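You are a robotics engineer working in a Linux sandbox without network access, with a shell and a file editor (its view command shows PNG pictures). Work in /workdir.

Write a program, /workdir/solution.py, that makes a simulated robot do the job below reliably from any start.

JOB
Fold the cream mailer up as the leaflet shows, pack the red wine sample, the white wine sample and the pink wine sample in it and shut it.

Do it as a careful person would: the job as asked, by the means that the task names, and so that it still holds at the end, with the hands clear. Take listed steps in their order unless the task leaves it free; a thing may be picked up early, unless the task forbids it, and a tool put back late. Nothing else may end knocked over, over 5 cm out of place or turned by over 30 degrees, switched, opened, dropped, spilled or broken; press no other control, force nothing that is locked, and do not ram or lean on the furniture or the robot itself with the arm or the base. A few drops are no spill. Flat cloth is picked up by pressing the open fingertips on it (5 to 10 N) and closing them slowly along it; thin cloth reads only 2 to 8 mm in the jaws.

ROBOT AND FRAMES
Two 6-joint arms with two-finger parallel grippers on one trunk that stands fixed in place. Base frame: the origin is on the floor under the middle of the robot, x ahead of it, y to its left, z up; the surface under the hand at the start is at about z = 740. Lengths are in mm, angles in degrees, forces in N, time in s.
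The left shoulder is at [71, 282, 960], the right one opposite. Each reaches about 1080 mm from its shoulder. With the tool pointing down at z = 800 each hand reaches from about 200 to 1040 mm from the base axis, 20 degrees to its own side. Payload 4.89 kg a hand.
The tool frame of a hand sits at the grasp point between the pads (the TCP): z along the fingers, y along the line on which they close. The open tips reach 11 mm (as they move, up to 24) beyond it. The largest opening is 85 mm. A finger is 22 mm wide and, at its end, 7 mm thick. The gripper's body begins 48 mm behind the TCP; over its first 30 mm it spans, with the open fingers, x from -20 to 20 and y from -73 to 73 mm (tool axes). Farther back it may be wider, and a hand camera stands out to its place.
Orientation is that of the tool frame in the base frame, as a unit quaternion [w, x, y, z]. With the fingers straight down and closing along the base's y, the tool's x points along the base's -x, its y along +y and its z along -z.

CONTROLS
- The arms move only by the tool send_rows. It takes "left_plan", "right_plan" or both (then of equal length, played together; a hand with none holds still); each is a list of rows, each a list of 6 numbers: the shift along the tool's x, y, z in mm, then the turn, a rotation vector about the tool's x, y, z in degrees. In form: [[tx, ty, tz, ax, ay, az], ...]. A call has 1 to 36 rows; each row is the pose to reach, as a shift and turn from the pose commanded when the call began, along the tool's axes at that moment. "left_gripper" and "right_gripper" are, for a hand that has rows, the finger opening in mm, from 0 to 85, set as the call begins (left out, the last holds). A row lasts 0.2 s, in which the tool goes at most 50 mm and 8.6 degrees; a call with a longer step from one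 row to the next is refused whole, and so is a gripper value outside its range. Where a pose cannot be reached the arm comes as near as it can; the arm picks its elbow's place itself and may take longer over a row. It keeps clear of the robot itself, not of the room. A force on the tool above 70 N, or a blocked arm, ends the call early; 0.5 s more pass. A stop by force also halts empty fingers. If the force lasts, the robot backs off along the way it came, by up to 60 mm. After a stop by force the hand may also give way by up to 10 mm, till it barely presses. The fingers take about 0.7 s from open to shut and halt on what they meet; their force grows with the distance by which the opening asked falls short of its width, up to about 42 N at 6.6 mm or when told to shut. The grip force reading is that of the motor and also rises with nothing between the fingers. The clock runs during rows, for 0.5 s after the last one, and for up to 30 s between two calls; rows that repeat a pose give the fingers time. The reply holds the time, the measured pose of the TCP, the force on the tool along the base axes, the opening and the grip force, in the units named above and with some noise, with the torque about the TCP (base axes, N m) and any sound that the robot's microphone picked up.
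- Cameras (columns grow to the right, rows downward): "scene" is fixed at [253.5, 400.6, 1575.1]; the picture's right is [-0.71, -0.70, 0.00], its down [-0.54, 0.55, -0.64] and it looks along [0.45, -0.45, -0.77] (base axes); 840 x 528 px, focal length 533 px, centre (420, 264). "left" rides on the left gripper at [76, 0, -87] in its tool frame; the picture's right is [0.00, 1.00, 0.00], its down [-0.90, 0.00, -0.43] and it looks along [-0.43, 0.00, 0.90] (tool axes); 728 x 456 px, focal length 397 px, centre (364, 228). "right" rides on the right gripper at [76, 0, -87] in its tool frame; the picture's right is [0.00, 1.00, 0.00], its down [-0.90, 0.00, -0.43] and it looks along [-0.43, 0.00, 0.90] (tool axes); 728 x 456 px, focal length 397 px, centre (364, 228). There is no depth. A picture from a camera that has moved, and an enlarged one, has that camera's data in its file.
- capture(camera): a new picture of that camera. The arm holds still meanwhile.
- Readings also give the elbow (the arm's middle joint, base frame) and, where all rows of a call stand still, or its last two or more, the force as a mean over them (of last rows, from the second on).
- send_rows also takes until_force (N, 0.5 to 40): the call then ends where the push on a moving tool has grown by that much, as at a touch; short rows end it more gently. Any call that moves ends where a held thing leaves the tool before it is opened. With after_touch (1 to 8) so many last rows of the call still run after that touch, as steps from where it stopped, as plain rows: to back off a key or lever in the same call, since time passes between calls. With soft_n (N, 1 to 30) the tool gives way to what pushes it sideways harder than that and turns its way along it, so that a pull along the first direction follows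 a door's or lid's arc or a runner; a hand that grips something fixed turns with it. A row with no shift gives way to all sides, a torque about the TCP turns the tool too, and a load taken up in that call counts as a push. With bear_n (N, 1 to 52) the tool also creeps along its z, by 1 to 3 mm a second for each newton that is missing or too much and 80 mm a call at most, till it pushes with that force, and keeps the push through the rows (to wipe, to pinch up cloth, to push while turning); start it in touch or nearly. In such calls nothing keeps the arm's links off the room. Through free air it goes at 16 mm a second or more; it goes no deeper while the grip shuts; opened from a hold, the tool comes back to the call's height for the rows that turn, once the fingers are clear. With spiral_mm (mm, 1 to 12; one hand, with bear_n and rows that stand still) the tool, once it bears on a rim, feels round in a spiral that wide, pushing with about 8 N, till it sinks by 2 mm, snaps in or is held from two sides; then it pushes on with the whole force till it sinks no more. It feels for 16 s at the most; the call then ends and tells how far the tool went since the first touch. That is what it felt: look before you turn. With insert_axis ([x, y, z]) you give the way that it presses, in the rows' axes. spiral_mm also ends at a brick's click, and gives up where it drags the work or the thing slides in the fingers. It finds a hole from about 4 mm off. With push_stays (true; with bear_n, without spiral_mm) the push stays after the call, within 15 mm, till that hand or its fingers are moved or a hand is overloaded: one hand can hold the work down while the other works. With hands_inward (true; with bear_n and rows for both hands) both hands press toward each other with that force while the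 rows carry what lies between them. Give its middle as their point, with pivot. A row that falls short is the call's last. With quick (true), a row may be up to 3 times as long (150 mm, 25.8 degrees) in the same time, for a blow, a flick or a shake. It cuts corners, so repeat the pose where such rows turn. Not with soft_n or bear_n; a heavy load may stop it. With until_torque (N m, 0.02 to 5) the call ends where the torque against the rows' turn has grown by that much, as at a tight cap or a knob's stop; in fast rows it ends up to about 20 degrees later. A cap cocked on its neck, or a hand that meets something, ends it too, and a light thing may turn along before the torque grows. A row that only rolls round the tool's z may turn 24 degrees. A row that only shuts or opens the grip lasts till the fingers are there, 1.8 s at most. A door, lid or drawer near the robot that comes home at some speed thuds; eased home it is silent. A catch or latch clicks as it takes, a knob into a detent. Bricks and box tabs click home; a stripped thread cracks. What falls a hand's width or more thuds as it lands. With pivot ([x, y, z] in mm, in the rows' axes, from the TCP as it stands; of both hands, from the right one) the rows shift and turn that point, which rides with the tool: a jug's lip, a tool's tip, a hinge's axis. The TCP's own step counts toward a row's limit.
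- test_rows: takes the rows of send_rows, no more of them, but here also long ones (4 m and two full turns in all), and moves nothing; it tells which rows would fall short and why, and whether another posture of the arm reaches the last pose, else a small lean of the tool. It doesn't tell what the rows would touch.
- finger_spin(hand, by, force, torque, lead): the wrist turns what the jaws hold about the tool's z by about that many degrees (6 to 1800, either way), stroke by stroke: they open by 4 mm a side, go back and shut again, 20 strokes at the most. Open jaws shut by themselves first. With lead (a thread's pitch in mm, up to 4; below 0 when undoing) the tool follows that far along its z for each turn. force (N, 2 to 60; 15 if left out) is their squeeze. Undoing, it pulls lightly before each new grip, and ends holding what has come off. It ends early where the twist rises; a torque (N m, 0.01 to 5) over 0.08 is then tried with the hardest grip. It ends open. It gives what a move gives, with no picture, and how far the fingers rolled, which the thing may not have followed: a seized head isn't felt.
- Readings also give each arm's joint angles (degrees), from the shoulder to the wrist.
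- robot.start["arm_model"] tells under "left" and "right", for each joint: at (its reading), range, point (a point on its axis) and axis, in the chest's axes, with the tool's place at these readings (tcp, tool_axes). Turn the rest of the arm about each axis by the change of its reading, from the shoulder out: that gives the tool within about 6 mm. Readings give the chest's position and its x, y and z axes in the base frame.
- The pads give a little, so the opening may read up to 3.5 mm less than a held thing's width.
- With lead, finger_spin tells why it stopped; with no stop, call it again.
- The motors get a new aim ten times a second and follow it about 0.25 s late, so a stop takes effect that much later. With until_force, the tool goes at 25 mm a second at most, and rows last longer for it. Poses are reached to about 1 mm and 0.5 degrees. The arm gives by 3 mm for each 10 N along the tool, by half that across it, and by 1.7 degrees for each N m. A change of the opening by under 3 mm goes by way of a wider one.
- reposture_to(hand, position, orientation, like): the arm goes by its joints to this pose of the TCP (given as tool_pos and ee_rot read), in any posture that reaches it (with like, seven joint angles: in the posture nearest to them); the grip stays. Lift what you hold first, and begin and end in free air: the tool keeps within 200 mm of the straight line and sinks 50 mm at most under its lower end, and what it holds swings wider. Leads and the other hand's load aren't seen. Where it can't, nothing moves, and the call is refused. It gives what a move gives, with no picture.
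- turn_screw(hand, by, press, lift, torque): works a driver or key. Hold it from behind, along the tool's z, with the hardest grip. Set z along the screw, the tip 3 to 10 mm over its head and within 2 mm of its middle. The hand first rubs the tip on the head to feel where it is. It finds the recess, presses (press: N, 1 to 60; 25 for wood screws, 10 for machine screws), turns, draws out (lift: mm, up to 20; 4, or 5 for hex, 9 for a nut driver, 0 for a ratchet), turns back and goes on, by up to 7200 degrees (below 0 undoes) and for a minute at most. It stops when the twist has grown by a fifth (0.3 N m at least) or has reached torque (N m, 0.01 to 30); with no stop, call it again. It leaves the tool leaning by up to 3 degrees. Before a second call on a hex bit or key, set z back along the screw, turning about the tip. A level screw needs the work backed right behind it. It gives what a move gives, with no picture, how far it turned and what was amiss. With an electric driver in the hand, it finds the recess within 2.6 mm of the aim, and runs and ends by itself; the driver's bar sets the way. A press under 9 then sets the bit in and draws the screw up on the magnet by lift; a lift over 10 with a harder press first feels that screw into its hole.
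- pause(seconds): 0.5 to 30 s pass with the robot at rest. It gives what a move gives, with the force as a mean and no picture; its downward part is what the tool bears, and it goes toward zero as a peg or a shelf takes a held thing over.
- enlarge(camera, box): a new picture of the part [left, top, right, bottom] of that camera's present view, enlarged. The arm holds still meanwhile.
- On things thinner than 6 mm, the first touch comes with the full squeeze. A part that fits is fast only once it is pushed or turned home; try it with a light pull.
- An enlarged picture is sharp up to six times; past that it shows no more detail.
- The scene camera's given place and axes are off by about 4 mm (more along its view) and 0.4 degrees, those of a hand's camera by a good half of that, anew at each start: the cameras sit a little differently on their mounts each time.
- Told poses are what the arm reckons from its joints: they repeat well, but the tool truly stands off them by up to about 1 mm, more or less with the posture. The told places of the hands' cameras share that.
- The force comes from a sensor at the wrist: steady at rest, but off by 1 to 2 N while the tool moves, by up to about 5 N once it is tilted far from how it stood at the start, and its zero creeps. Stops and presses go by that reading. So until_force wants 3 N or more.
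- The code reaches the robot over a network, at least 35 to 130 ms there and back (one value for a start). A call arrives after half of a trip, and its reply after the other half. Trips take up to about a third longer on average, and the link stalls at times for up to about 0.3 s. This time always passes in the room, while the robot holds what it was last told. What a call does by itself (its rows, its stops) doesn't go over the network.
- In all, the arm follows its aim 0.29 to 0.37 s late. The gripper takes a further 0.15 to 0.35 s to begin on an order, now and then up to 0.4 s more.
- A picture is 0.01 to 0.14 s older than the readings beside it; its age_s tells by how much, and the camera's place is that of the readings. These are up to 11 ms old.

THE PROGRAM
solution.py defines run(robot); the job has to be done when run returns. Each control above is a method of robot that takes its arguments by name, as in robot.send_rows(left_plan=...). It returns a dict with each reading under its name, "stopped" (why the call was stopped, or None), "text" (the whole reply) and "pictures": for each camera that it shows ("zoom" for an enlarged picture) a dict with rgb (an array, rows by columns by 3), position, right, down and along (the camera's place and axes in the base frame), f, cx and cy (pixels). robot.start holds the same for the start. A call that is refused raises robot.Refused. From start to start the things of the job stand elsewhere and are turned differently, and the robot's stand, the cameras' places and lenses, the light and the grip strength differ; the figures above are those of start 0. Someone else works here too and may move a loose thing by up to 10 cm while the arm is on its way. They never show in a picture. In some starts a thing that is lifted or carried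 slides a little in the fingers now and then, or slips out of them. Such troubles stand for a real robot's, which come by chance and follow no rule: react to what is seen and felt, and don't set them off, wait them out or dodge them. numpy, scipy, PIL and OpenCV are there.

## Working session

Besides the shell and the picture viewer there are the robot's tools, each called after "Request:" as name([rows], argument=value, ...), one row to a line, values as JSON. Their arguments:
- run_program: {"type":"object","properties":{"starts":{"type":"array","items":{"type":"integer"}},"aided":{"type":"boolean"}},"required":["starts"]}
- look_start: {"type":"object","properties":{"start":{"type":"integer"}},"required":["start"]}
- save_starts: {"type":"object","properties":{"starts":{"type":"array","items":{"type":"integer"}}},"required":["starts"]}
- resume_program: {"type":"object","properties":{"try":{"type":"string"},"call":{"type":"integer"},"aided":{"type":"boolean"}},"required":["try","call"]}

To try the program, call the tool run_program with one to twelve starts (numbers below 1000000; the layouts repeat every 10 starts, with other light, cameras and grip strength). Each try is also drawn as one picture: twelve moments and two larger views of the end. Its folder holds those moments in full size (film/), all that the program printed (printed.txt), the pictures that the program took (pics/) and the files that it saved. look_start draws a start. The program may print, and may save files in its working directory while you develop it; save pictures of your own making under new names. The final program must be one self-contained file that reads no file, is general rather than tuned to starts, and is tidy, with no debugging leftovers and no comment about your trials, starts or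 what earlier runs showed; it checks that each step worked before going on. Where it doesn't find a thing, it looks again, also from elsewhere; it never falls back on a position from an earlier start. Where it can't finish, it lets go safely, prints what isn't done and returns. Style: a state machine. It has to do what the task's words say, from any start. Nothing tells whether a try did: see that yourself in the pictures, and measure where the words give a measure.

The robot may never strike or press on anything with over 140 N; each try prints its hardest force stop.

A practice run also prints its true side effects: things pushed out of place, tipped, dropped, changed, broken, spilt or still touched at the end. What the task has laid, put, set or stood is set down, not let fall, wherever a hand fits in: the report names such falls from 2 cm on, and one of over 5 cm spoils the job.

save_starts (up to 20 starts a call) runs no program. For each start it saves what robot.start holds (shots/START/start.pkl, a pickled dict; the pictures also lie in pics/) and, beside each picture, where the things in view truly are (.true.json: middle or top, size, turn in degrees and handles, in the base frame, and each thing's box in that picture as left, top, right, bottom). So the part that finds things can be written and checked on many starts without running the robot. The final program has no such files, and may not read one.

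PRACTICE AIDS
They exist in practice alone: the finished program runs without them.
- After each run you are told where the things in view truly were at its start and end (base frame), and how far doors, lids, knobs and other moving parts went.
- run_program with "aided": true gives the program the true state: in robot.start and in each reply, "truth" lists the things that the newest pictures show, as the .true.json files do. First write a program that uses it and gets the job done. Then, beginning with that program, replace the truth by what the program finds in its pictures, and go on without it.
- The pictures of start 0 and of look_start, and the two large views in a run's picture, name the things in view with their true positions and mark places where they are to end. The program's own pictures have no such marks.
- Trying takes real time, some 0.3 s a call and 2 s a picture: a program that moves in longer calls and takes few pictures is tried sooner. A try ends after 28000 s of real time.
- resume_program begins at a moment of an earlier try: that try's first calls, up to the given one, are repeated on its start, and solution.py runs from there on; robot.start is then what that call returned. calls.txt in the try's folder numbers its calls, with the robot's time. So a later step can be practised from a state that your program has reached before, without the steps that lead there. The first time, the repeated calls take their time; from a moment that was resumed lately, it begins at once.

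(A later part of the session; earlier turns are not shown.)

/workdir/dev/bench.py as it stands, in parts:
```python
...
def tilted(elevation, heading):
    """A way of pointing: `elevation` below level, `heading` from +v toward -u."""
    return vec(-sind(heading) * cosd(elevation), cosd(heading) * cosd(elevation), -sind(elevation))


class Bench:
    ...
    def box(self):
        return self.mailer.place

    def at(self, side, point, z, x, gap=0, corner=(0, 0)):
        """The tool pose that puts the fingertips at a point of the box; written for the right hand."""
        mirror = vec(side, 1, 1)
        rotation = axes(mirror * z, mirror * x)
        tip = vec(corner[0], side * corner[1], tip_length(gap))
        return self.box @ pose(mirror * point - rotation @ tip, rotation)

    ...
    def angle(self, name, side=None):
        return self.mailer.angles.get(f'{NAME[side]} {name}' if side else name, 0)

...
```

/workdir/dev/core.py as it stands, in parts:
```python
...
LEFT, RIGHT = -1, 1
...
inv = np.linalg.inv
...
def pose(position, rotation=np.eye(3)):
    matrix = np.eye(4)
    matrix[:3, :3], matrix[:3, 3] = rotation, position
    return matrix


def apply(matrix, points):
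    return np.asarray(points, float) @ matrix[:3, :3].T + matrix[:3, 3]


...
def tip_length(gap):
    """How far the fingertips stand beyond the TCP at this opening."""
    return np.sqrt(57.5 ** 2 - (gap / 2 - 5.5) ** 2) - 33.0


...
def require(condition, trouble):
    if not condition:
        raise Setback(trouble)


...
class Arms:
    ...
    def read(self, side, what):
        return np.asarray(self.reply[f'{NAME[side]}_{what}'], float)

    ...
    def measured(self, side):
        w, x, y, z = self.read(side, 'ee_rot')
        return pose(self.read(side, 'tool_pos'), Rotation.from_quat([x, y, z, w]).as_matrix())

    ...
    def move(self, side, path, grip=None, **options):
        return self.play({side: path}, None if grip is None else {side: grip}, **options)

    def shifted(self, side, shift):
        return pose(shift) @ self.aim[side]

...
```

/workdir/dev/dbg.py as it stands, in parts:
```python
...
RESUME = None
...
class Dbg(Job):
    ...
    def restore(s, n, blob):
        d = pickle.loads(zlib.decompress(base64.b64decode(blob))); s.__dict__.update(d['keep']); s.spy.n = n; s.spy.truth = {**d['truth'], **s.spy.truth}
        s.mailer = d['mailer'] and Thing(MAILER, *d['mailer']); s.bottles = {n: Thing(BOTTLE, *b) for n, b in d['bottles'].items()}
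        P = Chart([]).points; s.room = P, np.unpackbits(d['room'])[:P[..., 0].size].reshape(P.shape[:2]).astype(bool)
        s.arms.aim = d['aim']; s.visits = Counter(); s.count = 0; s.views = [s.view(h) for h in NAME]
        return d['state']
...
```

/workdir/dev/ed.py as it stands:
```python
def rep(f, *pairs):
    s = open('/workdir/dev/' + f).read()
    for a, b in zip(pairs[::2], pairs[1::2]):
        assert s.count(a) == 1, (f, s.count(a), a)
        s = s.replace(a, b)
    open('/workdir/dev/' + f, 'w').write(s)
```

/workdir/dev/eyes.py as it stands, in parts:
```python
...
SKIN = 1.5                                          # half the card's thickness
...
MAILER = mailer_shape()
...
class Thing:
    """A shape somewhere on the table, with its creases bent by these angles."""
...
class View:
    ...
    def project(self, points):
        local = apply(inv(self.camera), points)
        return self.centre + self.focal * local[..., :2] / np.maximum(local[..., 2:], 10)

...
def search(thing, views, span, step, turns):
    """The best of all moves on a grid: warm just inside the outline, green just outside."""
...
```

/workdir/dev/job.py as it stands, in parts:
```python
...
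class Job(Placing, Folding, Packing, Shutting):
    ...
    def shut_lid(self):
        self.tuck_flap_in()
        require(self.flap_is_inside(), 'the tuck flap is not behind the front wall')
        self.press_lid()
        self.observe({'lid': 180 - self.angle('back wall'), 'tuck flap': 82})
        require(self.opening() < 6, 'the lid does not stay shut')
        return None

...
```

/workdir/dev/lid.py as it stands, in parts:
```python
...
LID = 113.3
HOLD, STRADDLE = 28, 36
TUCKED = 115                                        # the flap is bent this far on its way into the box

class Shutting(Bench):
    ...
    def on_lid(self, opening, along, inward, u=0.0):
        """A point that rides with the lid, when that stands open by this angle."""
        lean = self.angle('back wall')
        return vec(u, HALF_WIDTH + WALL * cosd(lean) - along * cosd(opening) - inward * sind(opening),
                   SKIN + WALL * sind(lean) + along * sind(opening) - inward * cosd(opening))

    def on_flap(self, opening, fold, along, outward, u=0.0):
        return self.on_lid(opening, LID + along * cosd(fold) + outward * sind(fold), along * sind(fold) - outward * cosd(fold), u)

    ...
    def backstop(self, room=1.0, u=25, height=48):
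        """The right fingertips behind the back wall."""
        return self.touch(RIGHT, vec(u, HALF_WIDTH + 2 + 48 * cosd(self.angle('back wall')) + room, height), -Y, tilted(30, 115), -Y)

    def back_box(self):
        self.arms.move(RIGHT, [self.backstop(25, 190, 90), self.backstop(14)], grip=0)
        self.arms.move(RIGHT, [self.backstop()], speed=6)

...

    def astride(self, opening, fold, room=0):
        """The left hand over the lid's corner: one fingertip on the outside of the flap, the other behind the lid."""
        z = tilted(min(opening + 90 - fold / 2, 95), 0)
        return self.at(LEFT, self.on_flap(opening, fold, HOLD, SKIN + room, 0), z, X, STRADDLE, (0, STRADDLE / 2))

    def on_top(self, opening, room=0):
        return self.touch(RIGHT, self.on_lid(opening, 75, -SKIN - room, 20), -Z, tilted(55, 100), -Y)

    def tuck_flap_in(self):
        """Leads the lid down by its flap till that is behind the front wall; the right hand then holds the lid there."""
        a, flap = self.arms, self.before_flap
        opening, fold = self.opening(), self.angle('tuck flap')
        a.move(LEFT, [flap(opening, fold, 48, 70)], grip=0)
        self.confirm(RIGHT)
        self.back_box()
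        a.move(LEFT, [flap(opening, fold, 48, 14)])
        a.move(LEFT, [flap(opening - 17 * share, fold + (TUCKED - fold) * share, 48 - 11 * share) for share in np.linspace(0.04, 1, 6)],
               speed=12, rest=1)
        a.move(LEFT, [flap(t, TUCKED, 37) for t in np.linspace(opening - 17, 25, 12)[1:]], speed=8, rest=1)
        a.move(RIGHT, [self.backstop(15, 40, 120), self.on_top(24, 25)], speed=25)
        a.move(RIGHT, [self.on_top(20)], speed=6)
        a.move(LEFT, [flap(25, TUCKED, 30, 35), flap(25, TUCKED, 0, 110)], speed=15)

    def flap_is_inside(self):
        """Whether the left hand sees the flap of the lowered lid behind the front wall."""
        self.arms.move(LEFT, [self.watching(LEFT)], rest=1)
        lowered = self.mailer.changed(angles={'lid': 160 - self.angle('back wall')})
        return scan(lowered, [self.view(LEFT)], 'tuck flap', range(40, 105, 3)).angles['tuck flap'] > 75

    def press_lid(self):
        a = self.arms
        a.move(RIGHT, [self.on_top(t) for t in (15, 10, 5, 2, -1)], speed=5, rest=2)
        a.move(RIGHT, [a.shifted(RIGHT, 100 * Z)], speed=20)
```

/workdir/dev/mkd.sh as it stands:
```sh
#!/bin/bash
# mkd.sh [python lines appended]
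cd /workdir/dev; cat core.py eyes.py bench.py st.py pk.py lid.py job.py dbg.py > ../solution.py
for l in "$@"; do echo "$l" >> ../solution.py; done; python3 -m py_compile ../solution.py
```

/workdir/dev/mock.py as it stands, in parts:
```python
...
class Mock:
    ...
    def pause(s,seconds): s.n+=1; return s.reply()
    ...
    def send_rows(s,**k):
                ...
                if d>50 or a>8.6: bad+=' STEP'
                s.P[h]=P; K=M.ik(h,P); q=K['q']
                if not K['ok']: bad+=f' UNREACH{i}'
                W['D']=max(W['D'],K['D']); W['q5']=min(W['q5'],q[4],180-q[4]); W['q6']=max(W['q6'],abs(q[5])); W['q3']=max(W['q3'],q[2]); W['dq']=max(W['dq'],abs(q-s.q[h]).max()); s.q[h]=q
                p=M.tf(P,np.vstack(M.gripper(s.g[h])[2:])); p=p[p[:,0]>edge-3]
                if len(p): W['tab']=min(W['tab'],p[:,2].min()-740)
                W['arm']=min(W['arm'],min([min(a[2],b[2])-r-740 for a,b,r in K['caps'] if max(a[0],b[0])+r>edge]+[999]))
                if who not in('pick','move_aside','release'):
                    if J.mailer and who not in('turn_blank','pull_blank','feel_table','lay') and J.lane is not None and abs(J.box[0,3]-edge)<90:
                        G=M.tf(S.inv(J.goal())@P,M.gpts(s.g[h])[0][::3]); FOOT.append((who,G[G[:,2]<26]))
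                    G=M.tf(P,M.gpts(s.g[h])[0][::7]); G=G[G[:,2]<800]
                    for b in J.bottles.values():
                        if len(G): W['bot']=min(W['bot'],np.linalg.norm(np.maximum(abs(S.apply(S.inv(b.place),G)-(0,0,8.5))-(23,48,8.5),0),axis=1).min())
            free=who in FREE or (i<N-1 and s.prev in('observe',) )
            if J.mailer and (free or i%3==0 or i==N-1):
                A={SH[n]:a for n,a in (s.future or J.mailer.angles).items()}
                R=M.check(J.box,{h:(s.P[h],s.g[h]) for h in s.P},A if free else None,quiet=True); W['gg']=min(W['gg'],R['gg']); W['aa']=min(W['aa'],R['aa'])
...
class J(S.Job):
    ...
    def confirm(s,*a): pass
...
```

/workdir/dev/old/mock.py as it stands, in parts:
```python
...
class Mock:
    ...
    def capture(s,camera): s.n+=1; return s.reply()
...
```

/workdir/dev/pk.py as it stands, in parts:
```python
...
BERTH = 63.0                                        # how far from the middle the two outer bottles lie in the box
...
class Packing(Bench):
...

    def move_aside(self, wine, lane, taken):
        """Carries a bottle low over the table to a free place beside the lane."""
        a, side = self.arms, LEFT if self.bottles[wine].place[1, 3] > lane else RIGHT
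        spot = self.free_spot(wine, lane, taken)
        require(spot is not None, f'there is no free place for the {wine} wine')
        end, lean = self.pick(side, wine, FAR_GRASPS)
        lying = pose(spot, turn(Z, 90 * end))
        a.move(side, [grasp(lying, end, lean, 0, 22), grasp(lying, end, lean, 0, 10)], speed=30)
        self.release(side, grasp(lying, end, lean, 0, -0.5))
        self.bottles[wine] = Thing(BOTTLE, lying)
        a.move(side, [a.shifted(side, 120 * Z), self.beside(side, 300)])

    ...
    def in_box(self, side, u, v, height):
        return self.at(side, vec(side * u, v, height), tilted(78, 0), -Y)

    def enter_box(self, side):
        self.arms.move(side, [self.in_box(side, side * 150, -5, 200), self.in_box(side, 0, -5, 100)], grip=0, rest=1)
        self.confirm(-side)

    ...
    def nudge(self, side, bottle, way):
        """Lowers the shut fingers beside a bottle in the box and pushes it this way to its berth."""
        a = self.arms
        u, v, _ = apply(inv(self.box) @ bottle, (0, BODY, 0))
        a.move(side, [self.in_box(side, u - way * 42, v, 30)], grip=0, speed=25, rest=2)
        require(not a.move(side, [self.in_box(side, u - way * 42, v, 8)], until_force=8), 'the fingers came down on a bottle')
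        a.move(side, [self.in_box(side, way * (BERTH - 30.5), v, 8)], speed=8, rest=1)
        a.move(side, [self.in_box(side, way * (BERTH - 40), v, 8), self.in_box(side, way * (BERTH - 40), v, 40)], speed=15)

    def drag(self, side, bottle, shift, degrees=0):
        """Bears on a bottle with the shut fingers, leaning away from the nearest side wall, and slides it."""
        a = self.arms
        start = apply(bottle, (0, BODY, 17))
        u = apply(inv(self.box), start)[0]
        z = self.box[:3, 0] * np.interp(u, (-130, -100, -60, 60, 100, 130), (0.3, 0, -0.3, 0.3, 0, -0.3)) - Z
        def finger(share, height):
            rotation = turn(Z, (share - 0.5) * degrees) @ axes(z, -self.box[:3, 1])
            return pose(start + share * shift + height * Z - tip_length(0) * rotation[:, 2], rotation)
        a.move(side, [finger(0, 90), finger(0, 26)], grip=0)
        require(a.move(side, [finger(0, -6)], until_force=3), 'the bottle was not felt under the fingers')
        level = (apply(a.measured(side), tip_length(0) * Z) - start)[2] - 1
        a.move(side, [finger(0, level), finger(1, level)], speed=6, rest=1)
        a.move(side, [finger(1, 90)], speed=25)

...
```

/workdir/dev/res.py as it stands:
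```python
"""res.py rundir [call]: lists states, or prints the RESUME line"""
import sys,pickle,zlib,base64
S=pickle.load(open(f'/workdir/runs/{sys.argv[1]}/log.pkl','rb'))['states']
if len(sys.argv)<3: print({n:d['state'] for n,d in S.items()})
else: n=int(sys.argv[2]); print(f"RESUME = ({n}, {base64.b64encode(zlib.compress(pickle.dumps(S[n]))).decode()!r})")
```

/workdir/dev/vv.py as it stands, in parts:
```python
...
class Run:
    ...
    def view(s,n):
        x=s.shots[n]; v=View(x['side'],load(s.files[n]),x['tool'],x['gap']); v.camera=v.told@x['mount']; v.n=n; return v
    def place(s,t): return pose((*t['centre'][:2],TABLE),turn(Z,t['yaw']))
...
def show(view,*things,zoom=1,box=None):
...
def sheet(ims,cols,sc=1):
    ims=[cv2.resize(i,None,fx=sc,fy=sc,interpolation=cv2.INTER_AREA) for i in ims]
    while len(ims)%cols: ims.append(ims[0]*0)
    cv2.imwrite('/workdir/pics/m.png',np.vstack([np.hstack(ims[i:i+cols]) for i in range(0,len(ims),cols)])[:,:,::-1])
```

```bash
cd /workdir/dev; python3 - <<'E'
from ed import rep
s=open('lid.py').read()
a=s.index("    def astride")
s=s[:a]+'''    def astride(self, opening, fold, room=0):
        """The left hand over the lid's corner: one fingertip on the outside of the flap, the other behind the lid."""
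        z = tilted(min(opening + 90 - fold / 2, 95), 0)
        return self.at(LEFT, self.on_flap(opening, fold, HOLD, SKIN + room), z, X, STRADDLE, (0, STRADDLE / 2))

    def on_top(self, opening, elevation):
        """The left hand with its farther fingertip on the lid."""
        point = self.on_lid(opening, LID - HOLD, -SKIN)
        return self.at(LEFT, point, tilted(elevation, 0), X, STRADDLE, (0, -STRADDLE / 2 - 7 * (elevation > 90 + opening)))

    def close_lid(self):
        """Bends the flap in, leads the lid down till the flap is behind the front wall, and presses it home."""
        a = self.arms
        opening, fold = self.opening(), self.angle('tuck flap')
        a.move(LEFT, [pose(70 * Z) @ self.astride(opening, fold, 14)], grip=STRADDLE)
        self.confirm(RIGHT)
        self.back_box()
        a.move(LEFT, [self.astride(opening, fold, 14)])
        lower = max(opening - 17, 40)
        a.move(LEFT, [self.astride(opening + (lower - opening) * share, fold + (TUCKED - fold) * share)
                      for share in np.linspace(0.04, 1, 6)], speed=12)
        a.move(LEFT, [self.astride(t, TUCKED) for t in np.linspace(lower, 18, 10)[1:]], speed=8)
        a.move(LEFT, [self.on_top(18, elevation) for elevation in (65, 80, 95)], speed=8)
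        a.move(LEFT, [self.on_top(t, 100) for t in (14, 10, 6, 2, -2)], speed=4, rest=3)
        a.move(LEFT, [a.shifted(LEFT, 12 * Z)], speed=4)
        a.play({LEFT: [a.shifted(LEFT, 60 * Z), a.shifted(LEFT, 120 * Z)], RIGHT: [self.backstop(14), self.backstop(25, 190, 90)]})
'''
s=s.replace("HOLD, STRADDLE = 28, 36\nTUCKED = 115                                        # the flap is bent this far on its way into the box",
"HOLD, STRADDLE = 28, 36                             # the fingers lead the lid this far from the flap's crease, and this far apart\nTUCKED = 109                                        # the flap is bent this far on its way into the box")
open('lid.py','w').write(s)
rep('job.py','''        self.tuck_flap_in()
        require(self.flap_is_inside(), 'the tuck flap is not behind the front wall')
        self.press_lid()
''','''        self.close_lid()
''')
rep('pk.py',"way * (BERTH - 30.5)","way * (BERTH - 35)","way * (BERTH - 40), v, 8), self.in_box(side, way * (BERTH - 40), v, 40)","way * (BERTH - 44), v, 8), self.in_box(side, way * (BERTH - 44), v, 40)",
'''        require(a.move(side, [finger(0, -6)], until_force=3), 'the bottle was not felt under the fingers')
        level = (apply(a.measured(side), tip_length(0) * Z) - start)[2] - 1
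        a.move(side, [finger(0, level), finger(1, level)], speed=6, rest=1)
''','''        require(a.move(side, [finger(0, -6)], until_force=4), 'the bottle was not felt under the fingers')
        level = (apply(a.measured(side), tip_length(0) * Z) - start)[2] - 2.5
        a.move(side, [finger(0, level)] * 2 + [finger(1, level)], speed=6, rest=1)
''')
E
grep -n "TUCKED =" lid.py
cat > x3.py <<'E'
def run(robot):
    job = Dbg(robot); a = job.arms; s = job.spy; job.restore(*RESUME)
    def st(tag):
        s.capture(camera='scene'); T = s.truth; R = job.box[:3, :3].T
        print(tag, apply(inv(job.box), T['base']['centre'])[:2], *[f"{n}={T[n]['now']}" for n in ('bw', 'fw', 'lid', 'tf', 'lw', 'rw')], 'op', round(180 - T['bw']['now'] - T['lid']['now']), R @ a.read(LEFT, 'force'), R @ a.read(RIGHT, 'force'))
    plain = a.play
    def play(*x, **k):
        r = plain(*x, **k); st(s.n); return r
    a.play = play
    try: job.shut_lid()
    except Setback as e: print(e)
    s.pause(seconds=30); st('later')
E
./mkd.sh "$(python3 res.py 033_start9 358)" "$(cat x3.py)"
```

```text
7:TUCKED = 109                                        # the flap is bent this far on its way into the box
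```

Request:
resume_program(try="033_start9", call=360, aided=true)

```text
start 9: the program ran to its end; ended at 687 s after 29 calls; force stops 0; side effects: none; picture: runs/035_start9/film.png
truly, at the start (base frame, mm): cream mailer middle [836.0, 54.0, 741.0], turned 55.0 degrees; red wine sample middle [878.0, 386.0, 748.0], turned 83.0 degrees; cream mailer inside top [832.0, 56.0, 743.0], turned 55.0 degrees; white wine sample middle [773.0, 548.0, 748.0], turned 139.0 degrees; pink wine sample middle [780.0, -266.0, 748.0], turned 85.0 degrees; cream mailer tuck flap middle [617.0, 206.0, 741.0], turned to -0.0 degrees (shut 90.0, open 0.0); cream mailer right lid wing middle [753.0, 253.0, 741.0], turned to 0.0 degrees (shut 90.0, open 0.0); cream mailer lid middle [687.0, 157.0, 741.0], turned to -0.0 degrees (shut 90.0, open 0.0); cream mailer right back ear middle [834.0, 209.0, 741.0], turned to 0.0 degrees (shut 90.0, open 0.0); cream mailer back wall middle [761.0, 106.0, 741.0], turned to -0.0 degrees (shut 90.0, open 0.0); cream mailer left lid wing middle [621.0, 62.0, 741.0], turned to 0.0 degrees (shut 90.0, open 0.0); cream mailer left inner wall middle [718.0, -116.0, 741.0], turned to 0.0 degrees (shut 90.0, open 0.0); cream mailer left back ear middle [690.0, 2.0, 741.0], turned to 0.0 degrees (shut 90.0, open 0.0); cream mailer left wall top middle [738.0, -87.0, 741.0], turned to 0.0 degrees (shut 90.0, open 0.0); cream mailer left outer wall middle [758.0, -58.0, 741.0], turned to -0.0 degrees (shut 90.0, open 0.0); cream mailer right outer wall middle [913.0, 166.0, 741.0], turned to -0.0 degrees (shut 90.0, open 0.0)
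truly, at the end (base frame, mm): cream mailer left wall top middle [701.0, 111.0, 807.0], turned to 87.1 degrees (shut 90.0, open 0.0); cream mailer right wall top middle [697.0, -89.0, 807.0], turned to 87.8 degrees (shut 90.0, open 0.0); cream mailer left lid wing middle [709.0, 103.0, 781.0], turned to 89.1 degrees (shut 90.0, open 0.0); cream mailer left front ear middle [666.0, 112.0, 775.0], turned to 89.5 degrees (shut 90.0, open 0.0); cream mailer right lid wing middle [705.0, -82.0, 781.0], turned to 89.1 degrees (shut 90.0, open 0.0); cream mailer left outer wall middle [701.0, 114.0, 774.0], turned to 89.5 degrees (shut 90.0, open 0.0); cream mailer right front ear middle [662.0, -88.0, 775.0], turned to 89.5 degrees (shut 90.0, open 0.0); cream mailer right outer wall middle [697.0, -93.0, 774.0], turned to 89.5 degrees (shut 90.0, open 0.0); cream mailer left inner wall middle [701.0, 107.0, 775.0], turned to 92.3 degrees (shut 90.0, open 0.0); cream mailer right inner wall middle [697.0, -86.0, 775.0], turned to 91.6 degrees (shut 90.0, open 0.0); cream mailer lid middle [707.0, 11.0, 805.0], turned to 96.7 degrees (shut 90.0, open 0.0); cream mailer tuck flap middle [647.0, 12.0, 775.0], turned to 81.9 degrees (shut 90.0, open 0.0); cream mailer front wall middle [638.0, 12.0, 774.0], turned to 85.2 degrees (shut 90.0, open 0.0); cream mailer back wall middle [761.0, 9.0, 774.0], turned to 84.4 degrees (shut 90.0, open 0.0)
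truly, parts that move: cream mailer tuck flap turns from 90 (shut) to 0 (open) degrees: -0 at the start, -0 to 100.8 on the way, 81.9 at the end; cream mailer right lid wing turns from 90 (shut) to 0 (open) degrees: 0 at the start, 0 to 89.1 on the way, 89.1 at the end; cream mailer lid turns from 90 (shut) to 0 (open) degrees: -0 at the start, -0 to 96.7 on the way, 96.7 at the end; cream mailer right back ear turns from 90 (shut) to 0 (open) degrees: 0 at the start, 0 to 89.5 on the way, 89.5 at the end; cream mailer back wall turns from 90 (shut) to 0 (open) degrees: -0 at the start, -0 to 84.4 on the way, 84.4 at the end; cream mailer left lid wing turns from 90 (shut) to 0 (open) degrees: 0 at the start, 0 to 89.1 on the way, 89.1 at the end; cream mailer left inner wall turns from 90 (shut) to 0 (open) degrees: 0 at the start, 0 to 92.3 on the way, 92.3 at the end; cream mailer left back ear turns from 90 (shut) to 0 (open) degrees: 0 at the start, 0 to 89.5 on the way, 89.5 at the end
361 [-1.8 -0.2] bw=84.2 fw=85.3 lid=1.3 tf=47.4 lw=87.2 rw=85.9 op 94 [-0.6 -0.4  0.4] [ 0.3  0.1 -0.8]
364 [-1.8 -0.2] bw=84.2 fw=85.3 lid=1.3 tf=47.4 lw=87.2 rw=85.9 op 94 [-0.3  0.4  0.4] [ 0.8  2.  -0.7]
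366 [-1.8 -0.2] bw=84.2 fw=85.2 lid=1.3 tf=47.4 lw=87.2 rw=85.9 op 94 [-0.6  0.2  0.4] [ 0.8  1.8 -0.3]
368 [-1.8 -0.2] bw=84.2 fw=85.2 lid=1.3 tf=47.4 lw=87.2 rw=85.9 op 94 [-0.7  0.1  0.4] [ 1.1  1.4 -0.6]
370 [-1.8 -0.2] bw=84.3 fw=85.2 lid=19.5 tf=100.8 lw=87.2 rw=85.9 op 76 [ 0.2 -0.1  6.7] [ 0.7  1.2 -0.8]
372 [-0.9  1.9] bw=84.3 fw=85.2 lid=77.7 tf=99.1 lw=88.7 rw=88.7 op 18 [-2.1 -3.9  1.6] [ 1.   4.6 -1. ]
374 [-1.9  0.8] bw=84.3 fw=85.2 lid=77.2 tf=92.2 lw=88.6 rw=88.6 op 18 [-0.8 -0.1  0.4] [ 0.3  1.5 -1.3]
376 [-1.8 -1.2] bw=84.4 fw=85.2 lid=96.7 tf=82.0 lw=88.6 rw=89.1 op -1 [-0.7 -0.2  2.6] [ 0.9  1.6 -0.8]
378 [-1.8 -1.2] bw=84.4 fw=85.2 lid=96.7 tf=81.9 lw=88.6 rw=89.1 op -1 [-0.6  0.2 -0.2] [ 0.8  1.5 -1.2]
380 [-1.8 -1.2] bw=84.4 fw=85.2 lid=96.7 tf=81.9 lw=89.1 rw=89.1 op -1 [-0.7 -0.   0.1] [ 0.4  1.6 -0.8]
382 [-1.8 -1.2] bw=84.4 fw=85.2 lid=96.7 tf=81.9 lw=89.1 rw=89.1 op -1 [-0.2  0.3 -0.3] [-0.3  0.4 -0.9]
later [-1.8  0.4] bw=84.4 fw=85.2 lid=96.7 tf=81.9 lw=89.1 rw=89.1 op -1 [-0.2  0.3 -0.3] [-0.3  0.4 -0.9]
```

```bash
cd /workdir/dev; grep "observe" ../runs/035_start9/trace.txt | cut -c1-330; python3 - <<'E'
from vv import *
R=Run('035'); L=R.log[-1]; th=Thing(MAILER,*L['found'])
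ims=[]
for n in L['views']:
    v=R.view(n); c=v.project(th.place[:3,3]+40*Z); b=(max(0,c[0]-130),max(0,c[1]-100),max(0,c[0]-130)+260,max(0,c[1]-100)+200)
    b=np.int32(b); ims+=[show(v,zoom=2,box=b),show(v,th,zoom=2,box=b)]
sheet(ims,2)
E
```

```text
#382 t=655 observe | l*[-189.9  -35.2  309.5] F[-0.2  0.3 -0.3] g0.0 | r*[190.2 -26.2 310.4] F[-0.3  0.4 -0.9] g0.0 
#385 observe s381 1.6s box [698.5   9.2] -91.6 err [-0.5 -1.8] -0.6 bw=84/84 fw=85/85 lbe=90/90 lfe=90/90 lid=96/97 liw=92/92 low=89/90 lw=87/89 lwt=88/87 rbe=90/90 rfe=90/90 riw=92/92 row=90/90 rw=87/89 rwt=88/88 tf=82/82Traceback (most recent call last):
  File "<stdin>", line 6, in <module>
  File "/workdir/dev/vv.py", line 28, in show
    if box: im=im[int(box[1]*zoom):int(box[3]*zoom),int(box[0]*zoom):int(box[2]*zoom)].copy()
       ^^^
ValueError: The truth value of an array with more than one element is ambiguous. Use a.any() or a.all()
```

View /workdir/pics/m.png

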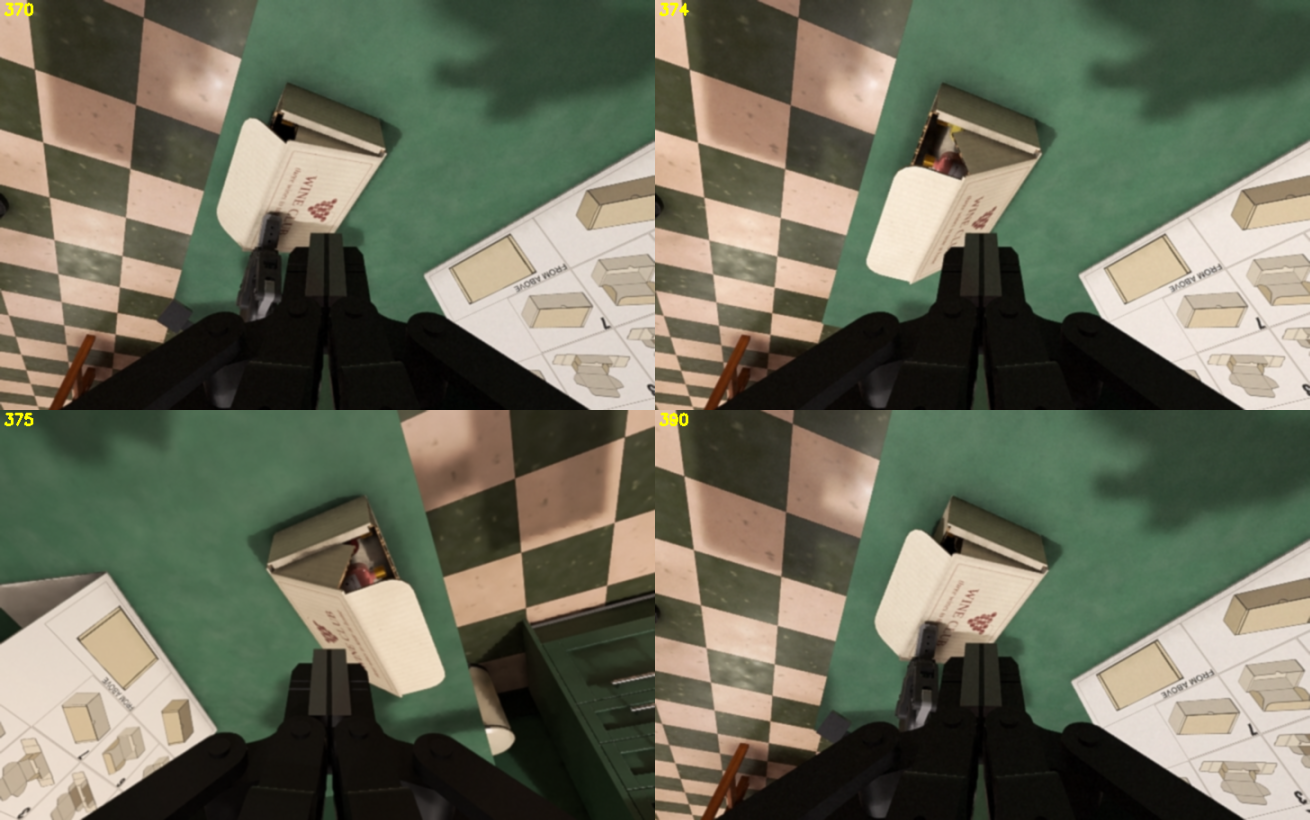

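```bash
cd /workdir/dev; sed -i 's/TUCKED = 109/TUCKED = 111/' lid.py; ./mkd.sh; cat > sm.py <<'E'
"""sm.py run...: summary of traces"""
import sys,re,glob
for r in sys.argv[1:]:
  for d in sorted(glob.glob(f'/workdir/runs/{r}*')):
    L=open(d+'/trace.txt').read().split('\n'); o=[]; fmax=(0,''); clicks=0; errs=[]; last=''; truth=''
    for l in L:
        if '!!' in l: o.append(l[:150])
        m=re.match(r'#(\d+) t=\d+ (\w+)',l)
        if m:
            for f in re.findall(r'F\[([^\]]*)\]',l):
                v=sum(float(x)**2 for x in f.split())**.5
                if v>fmax[0]: fmax=(round(v),m.group(1)+m.group(2))
            clicks+=l.count('click')
            if 'thud' in l or 'crack' in l: o.append(l[:30]+l[l.index("['"):][:80] if "['" in l else l[:30])
            if m.group(2) in('drag','shove','move_aside','turn_blank','enter_box') and m.group(2)!=last: o.append(m.group(2)+'@'+m.group(1)); last=m.group(2)
        m=re.search(r'err \[([^\]]*)\] (\S+)',l)
        if m and 'observe' in l: errs.append(max(abs(float(x)) for x in m.group(1).split())); obs=l
        if 'truth' in l: truth=' '.join(f"{w}({' '.join(p.replace(',',' ').split()[:3])} {(int(y)+90)%180-90})" for w,p,y in re.findall(r"'(\w+)', array\(\[([^\]]*)\]\), (-?\d+)",l))
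    print(d.split('/')[-1],'Fmax',fmax,'clicks',clicks,'maxerr',max(errs or[0]),truth,' '.join(re.findall(r' ((?:bw|fw|lid|tf|lw|rw|lwt|rwt)=\S+)',obs)) if errs else '')
    print('    ',' | '.join(o))
E
```

```text
(no output)
```

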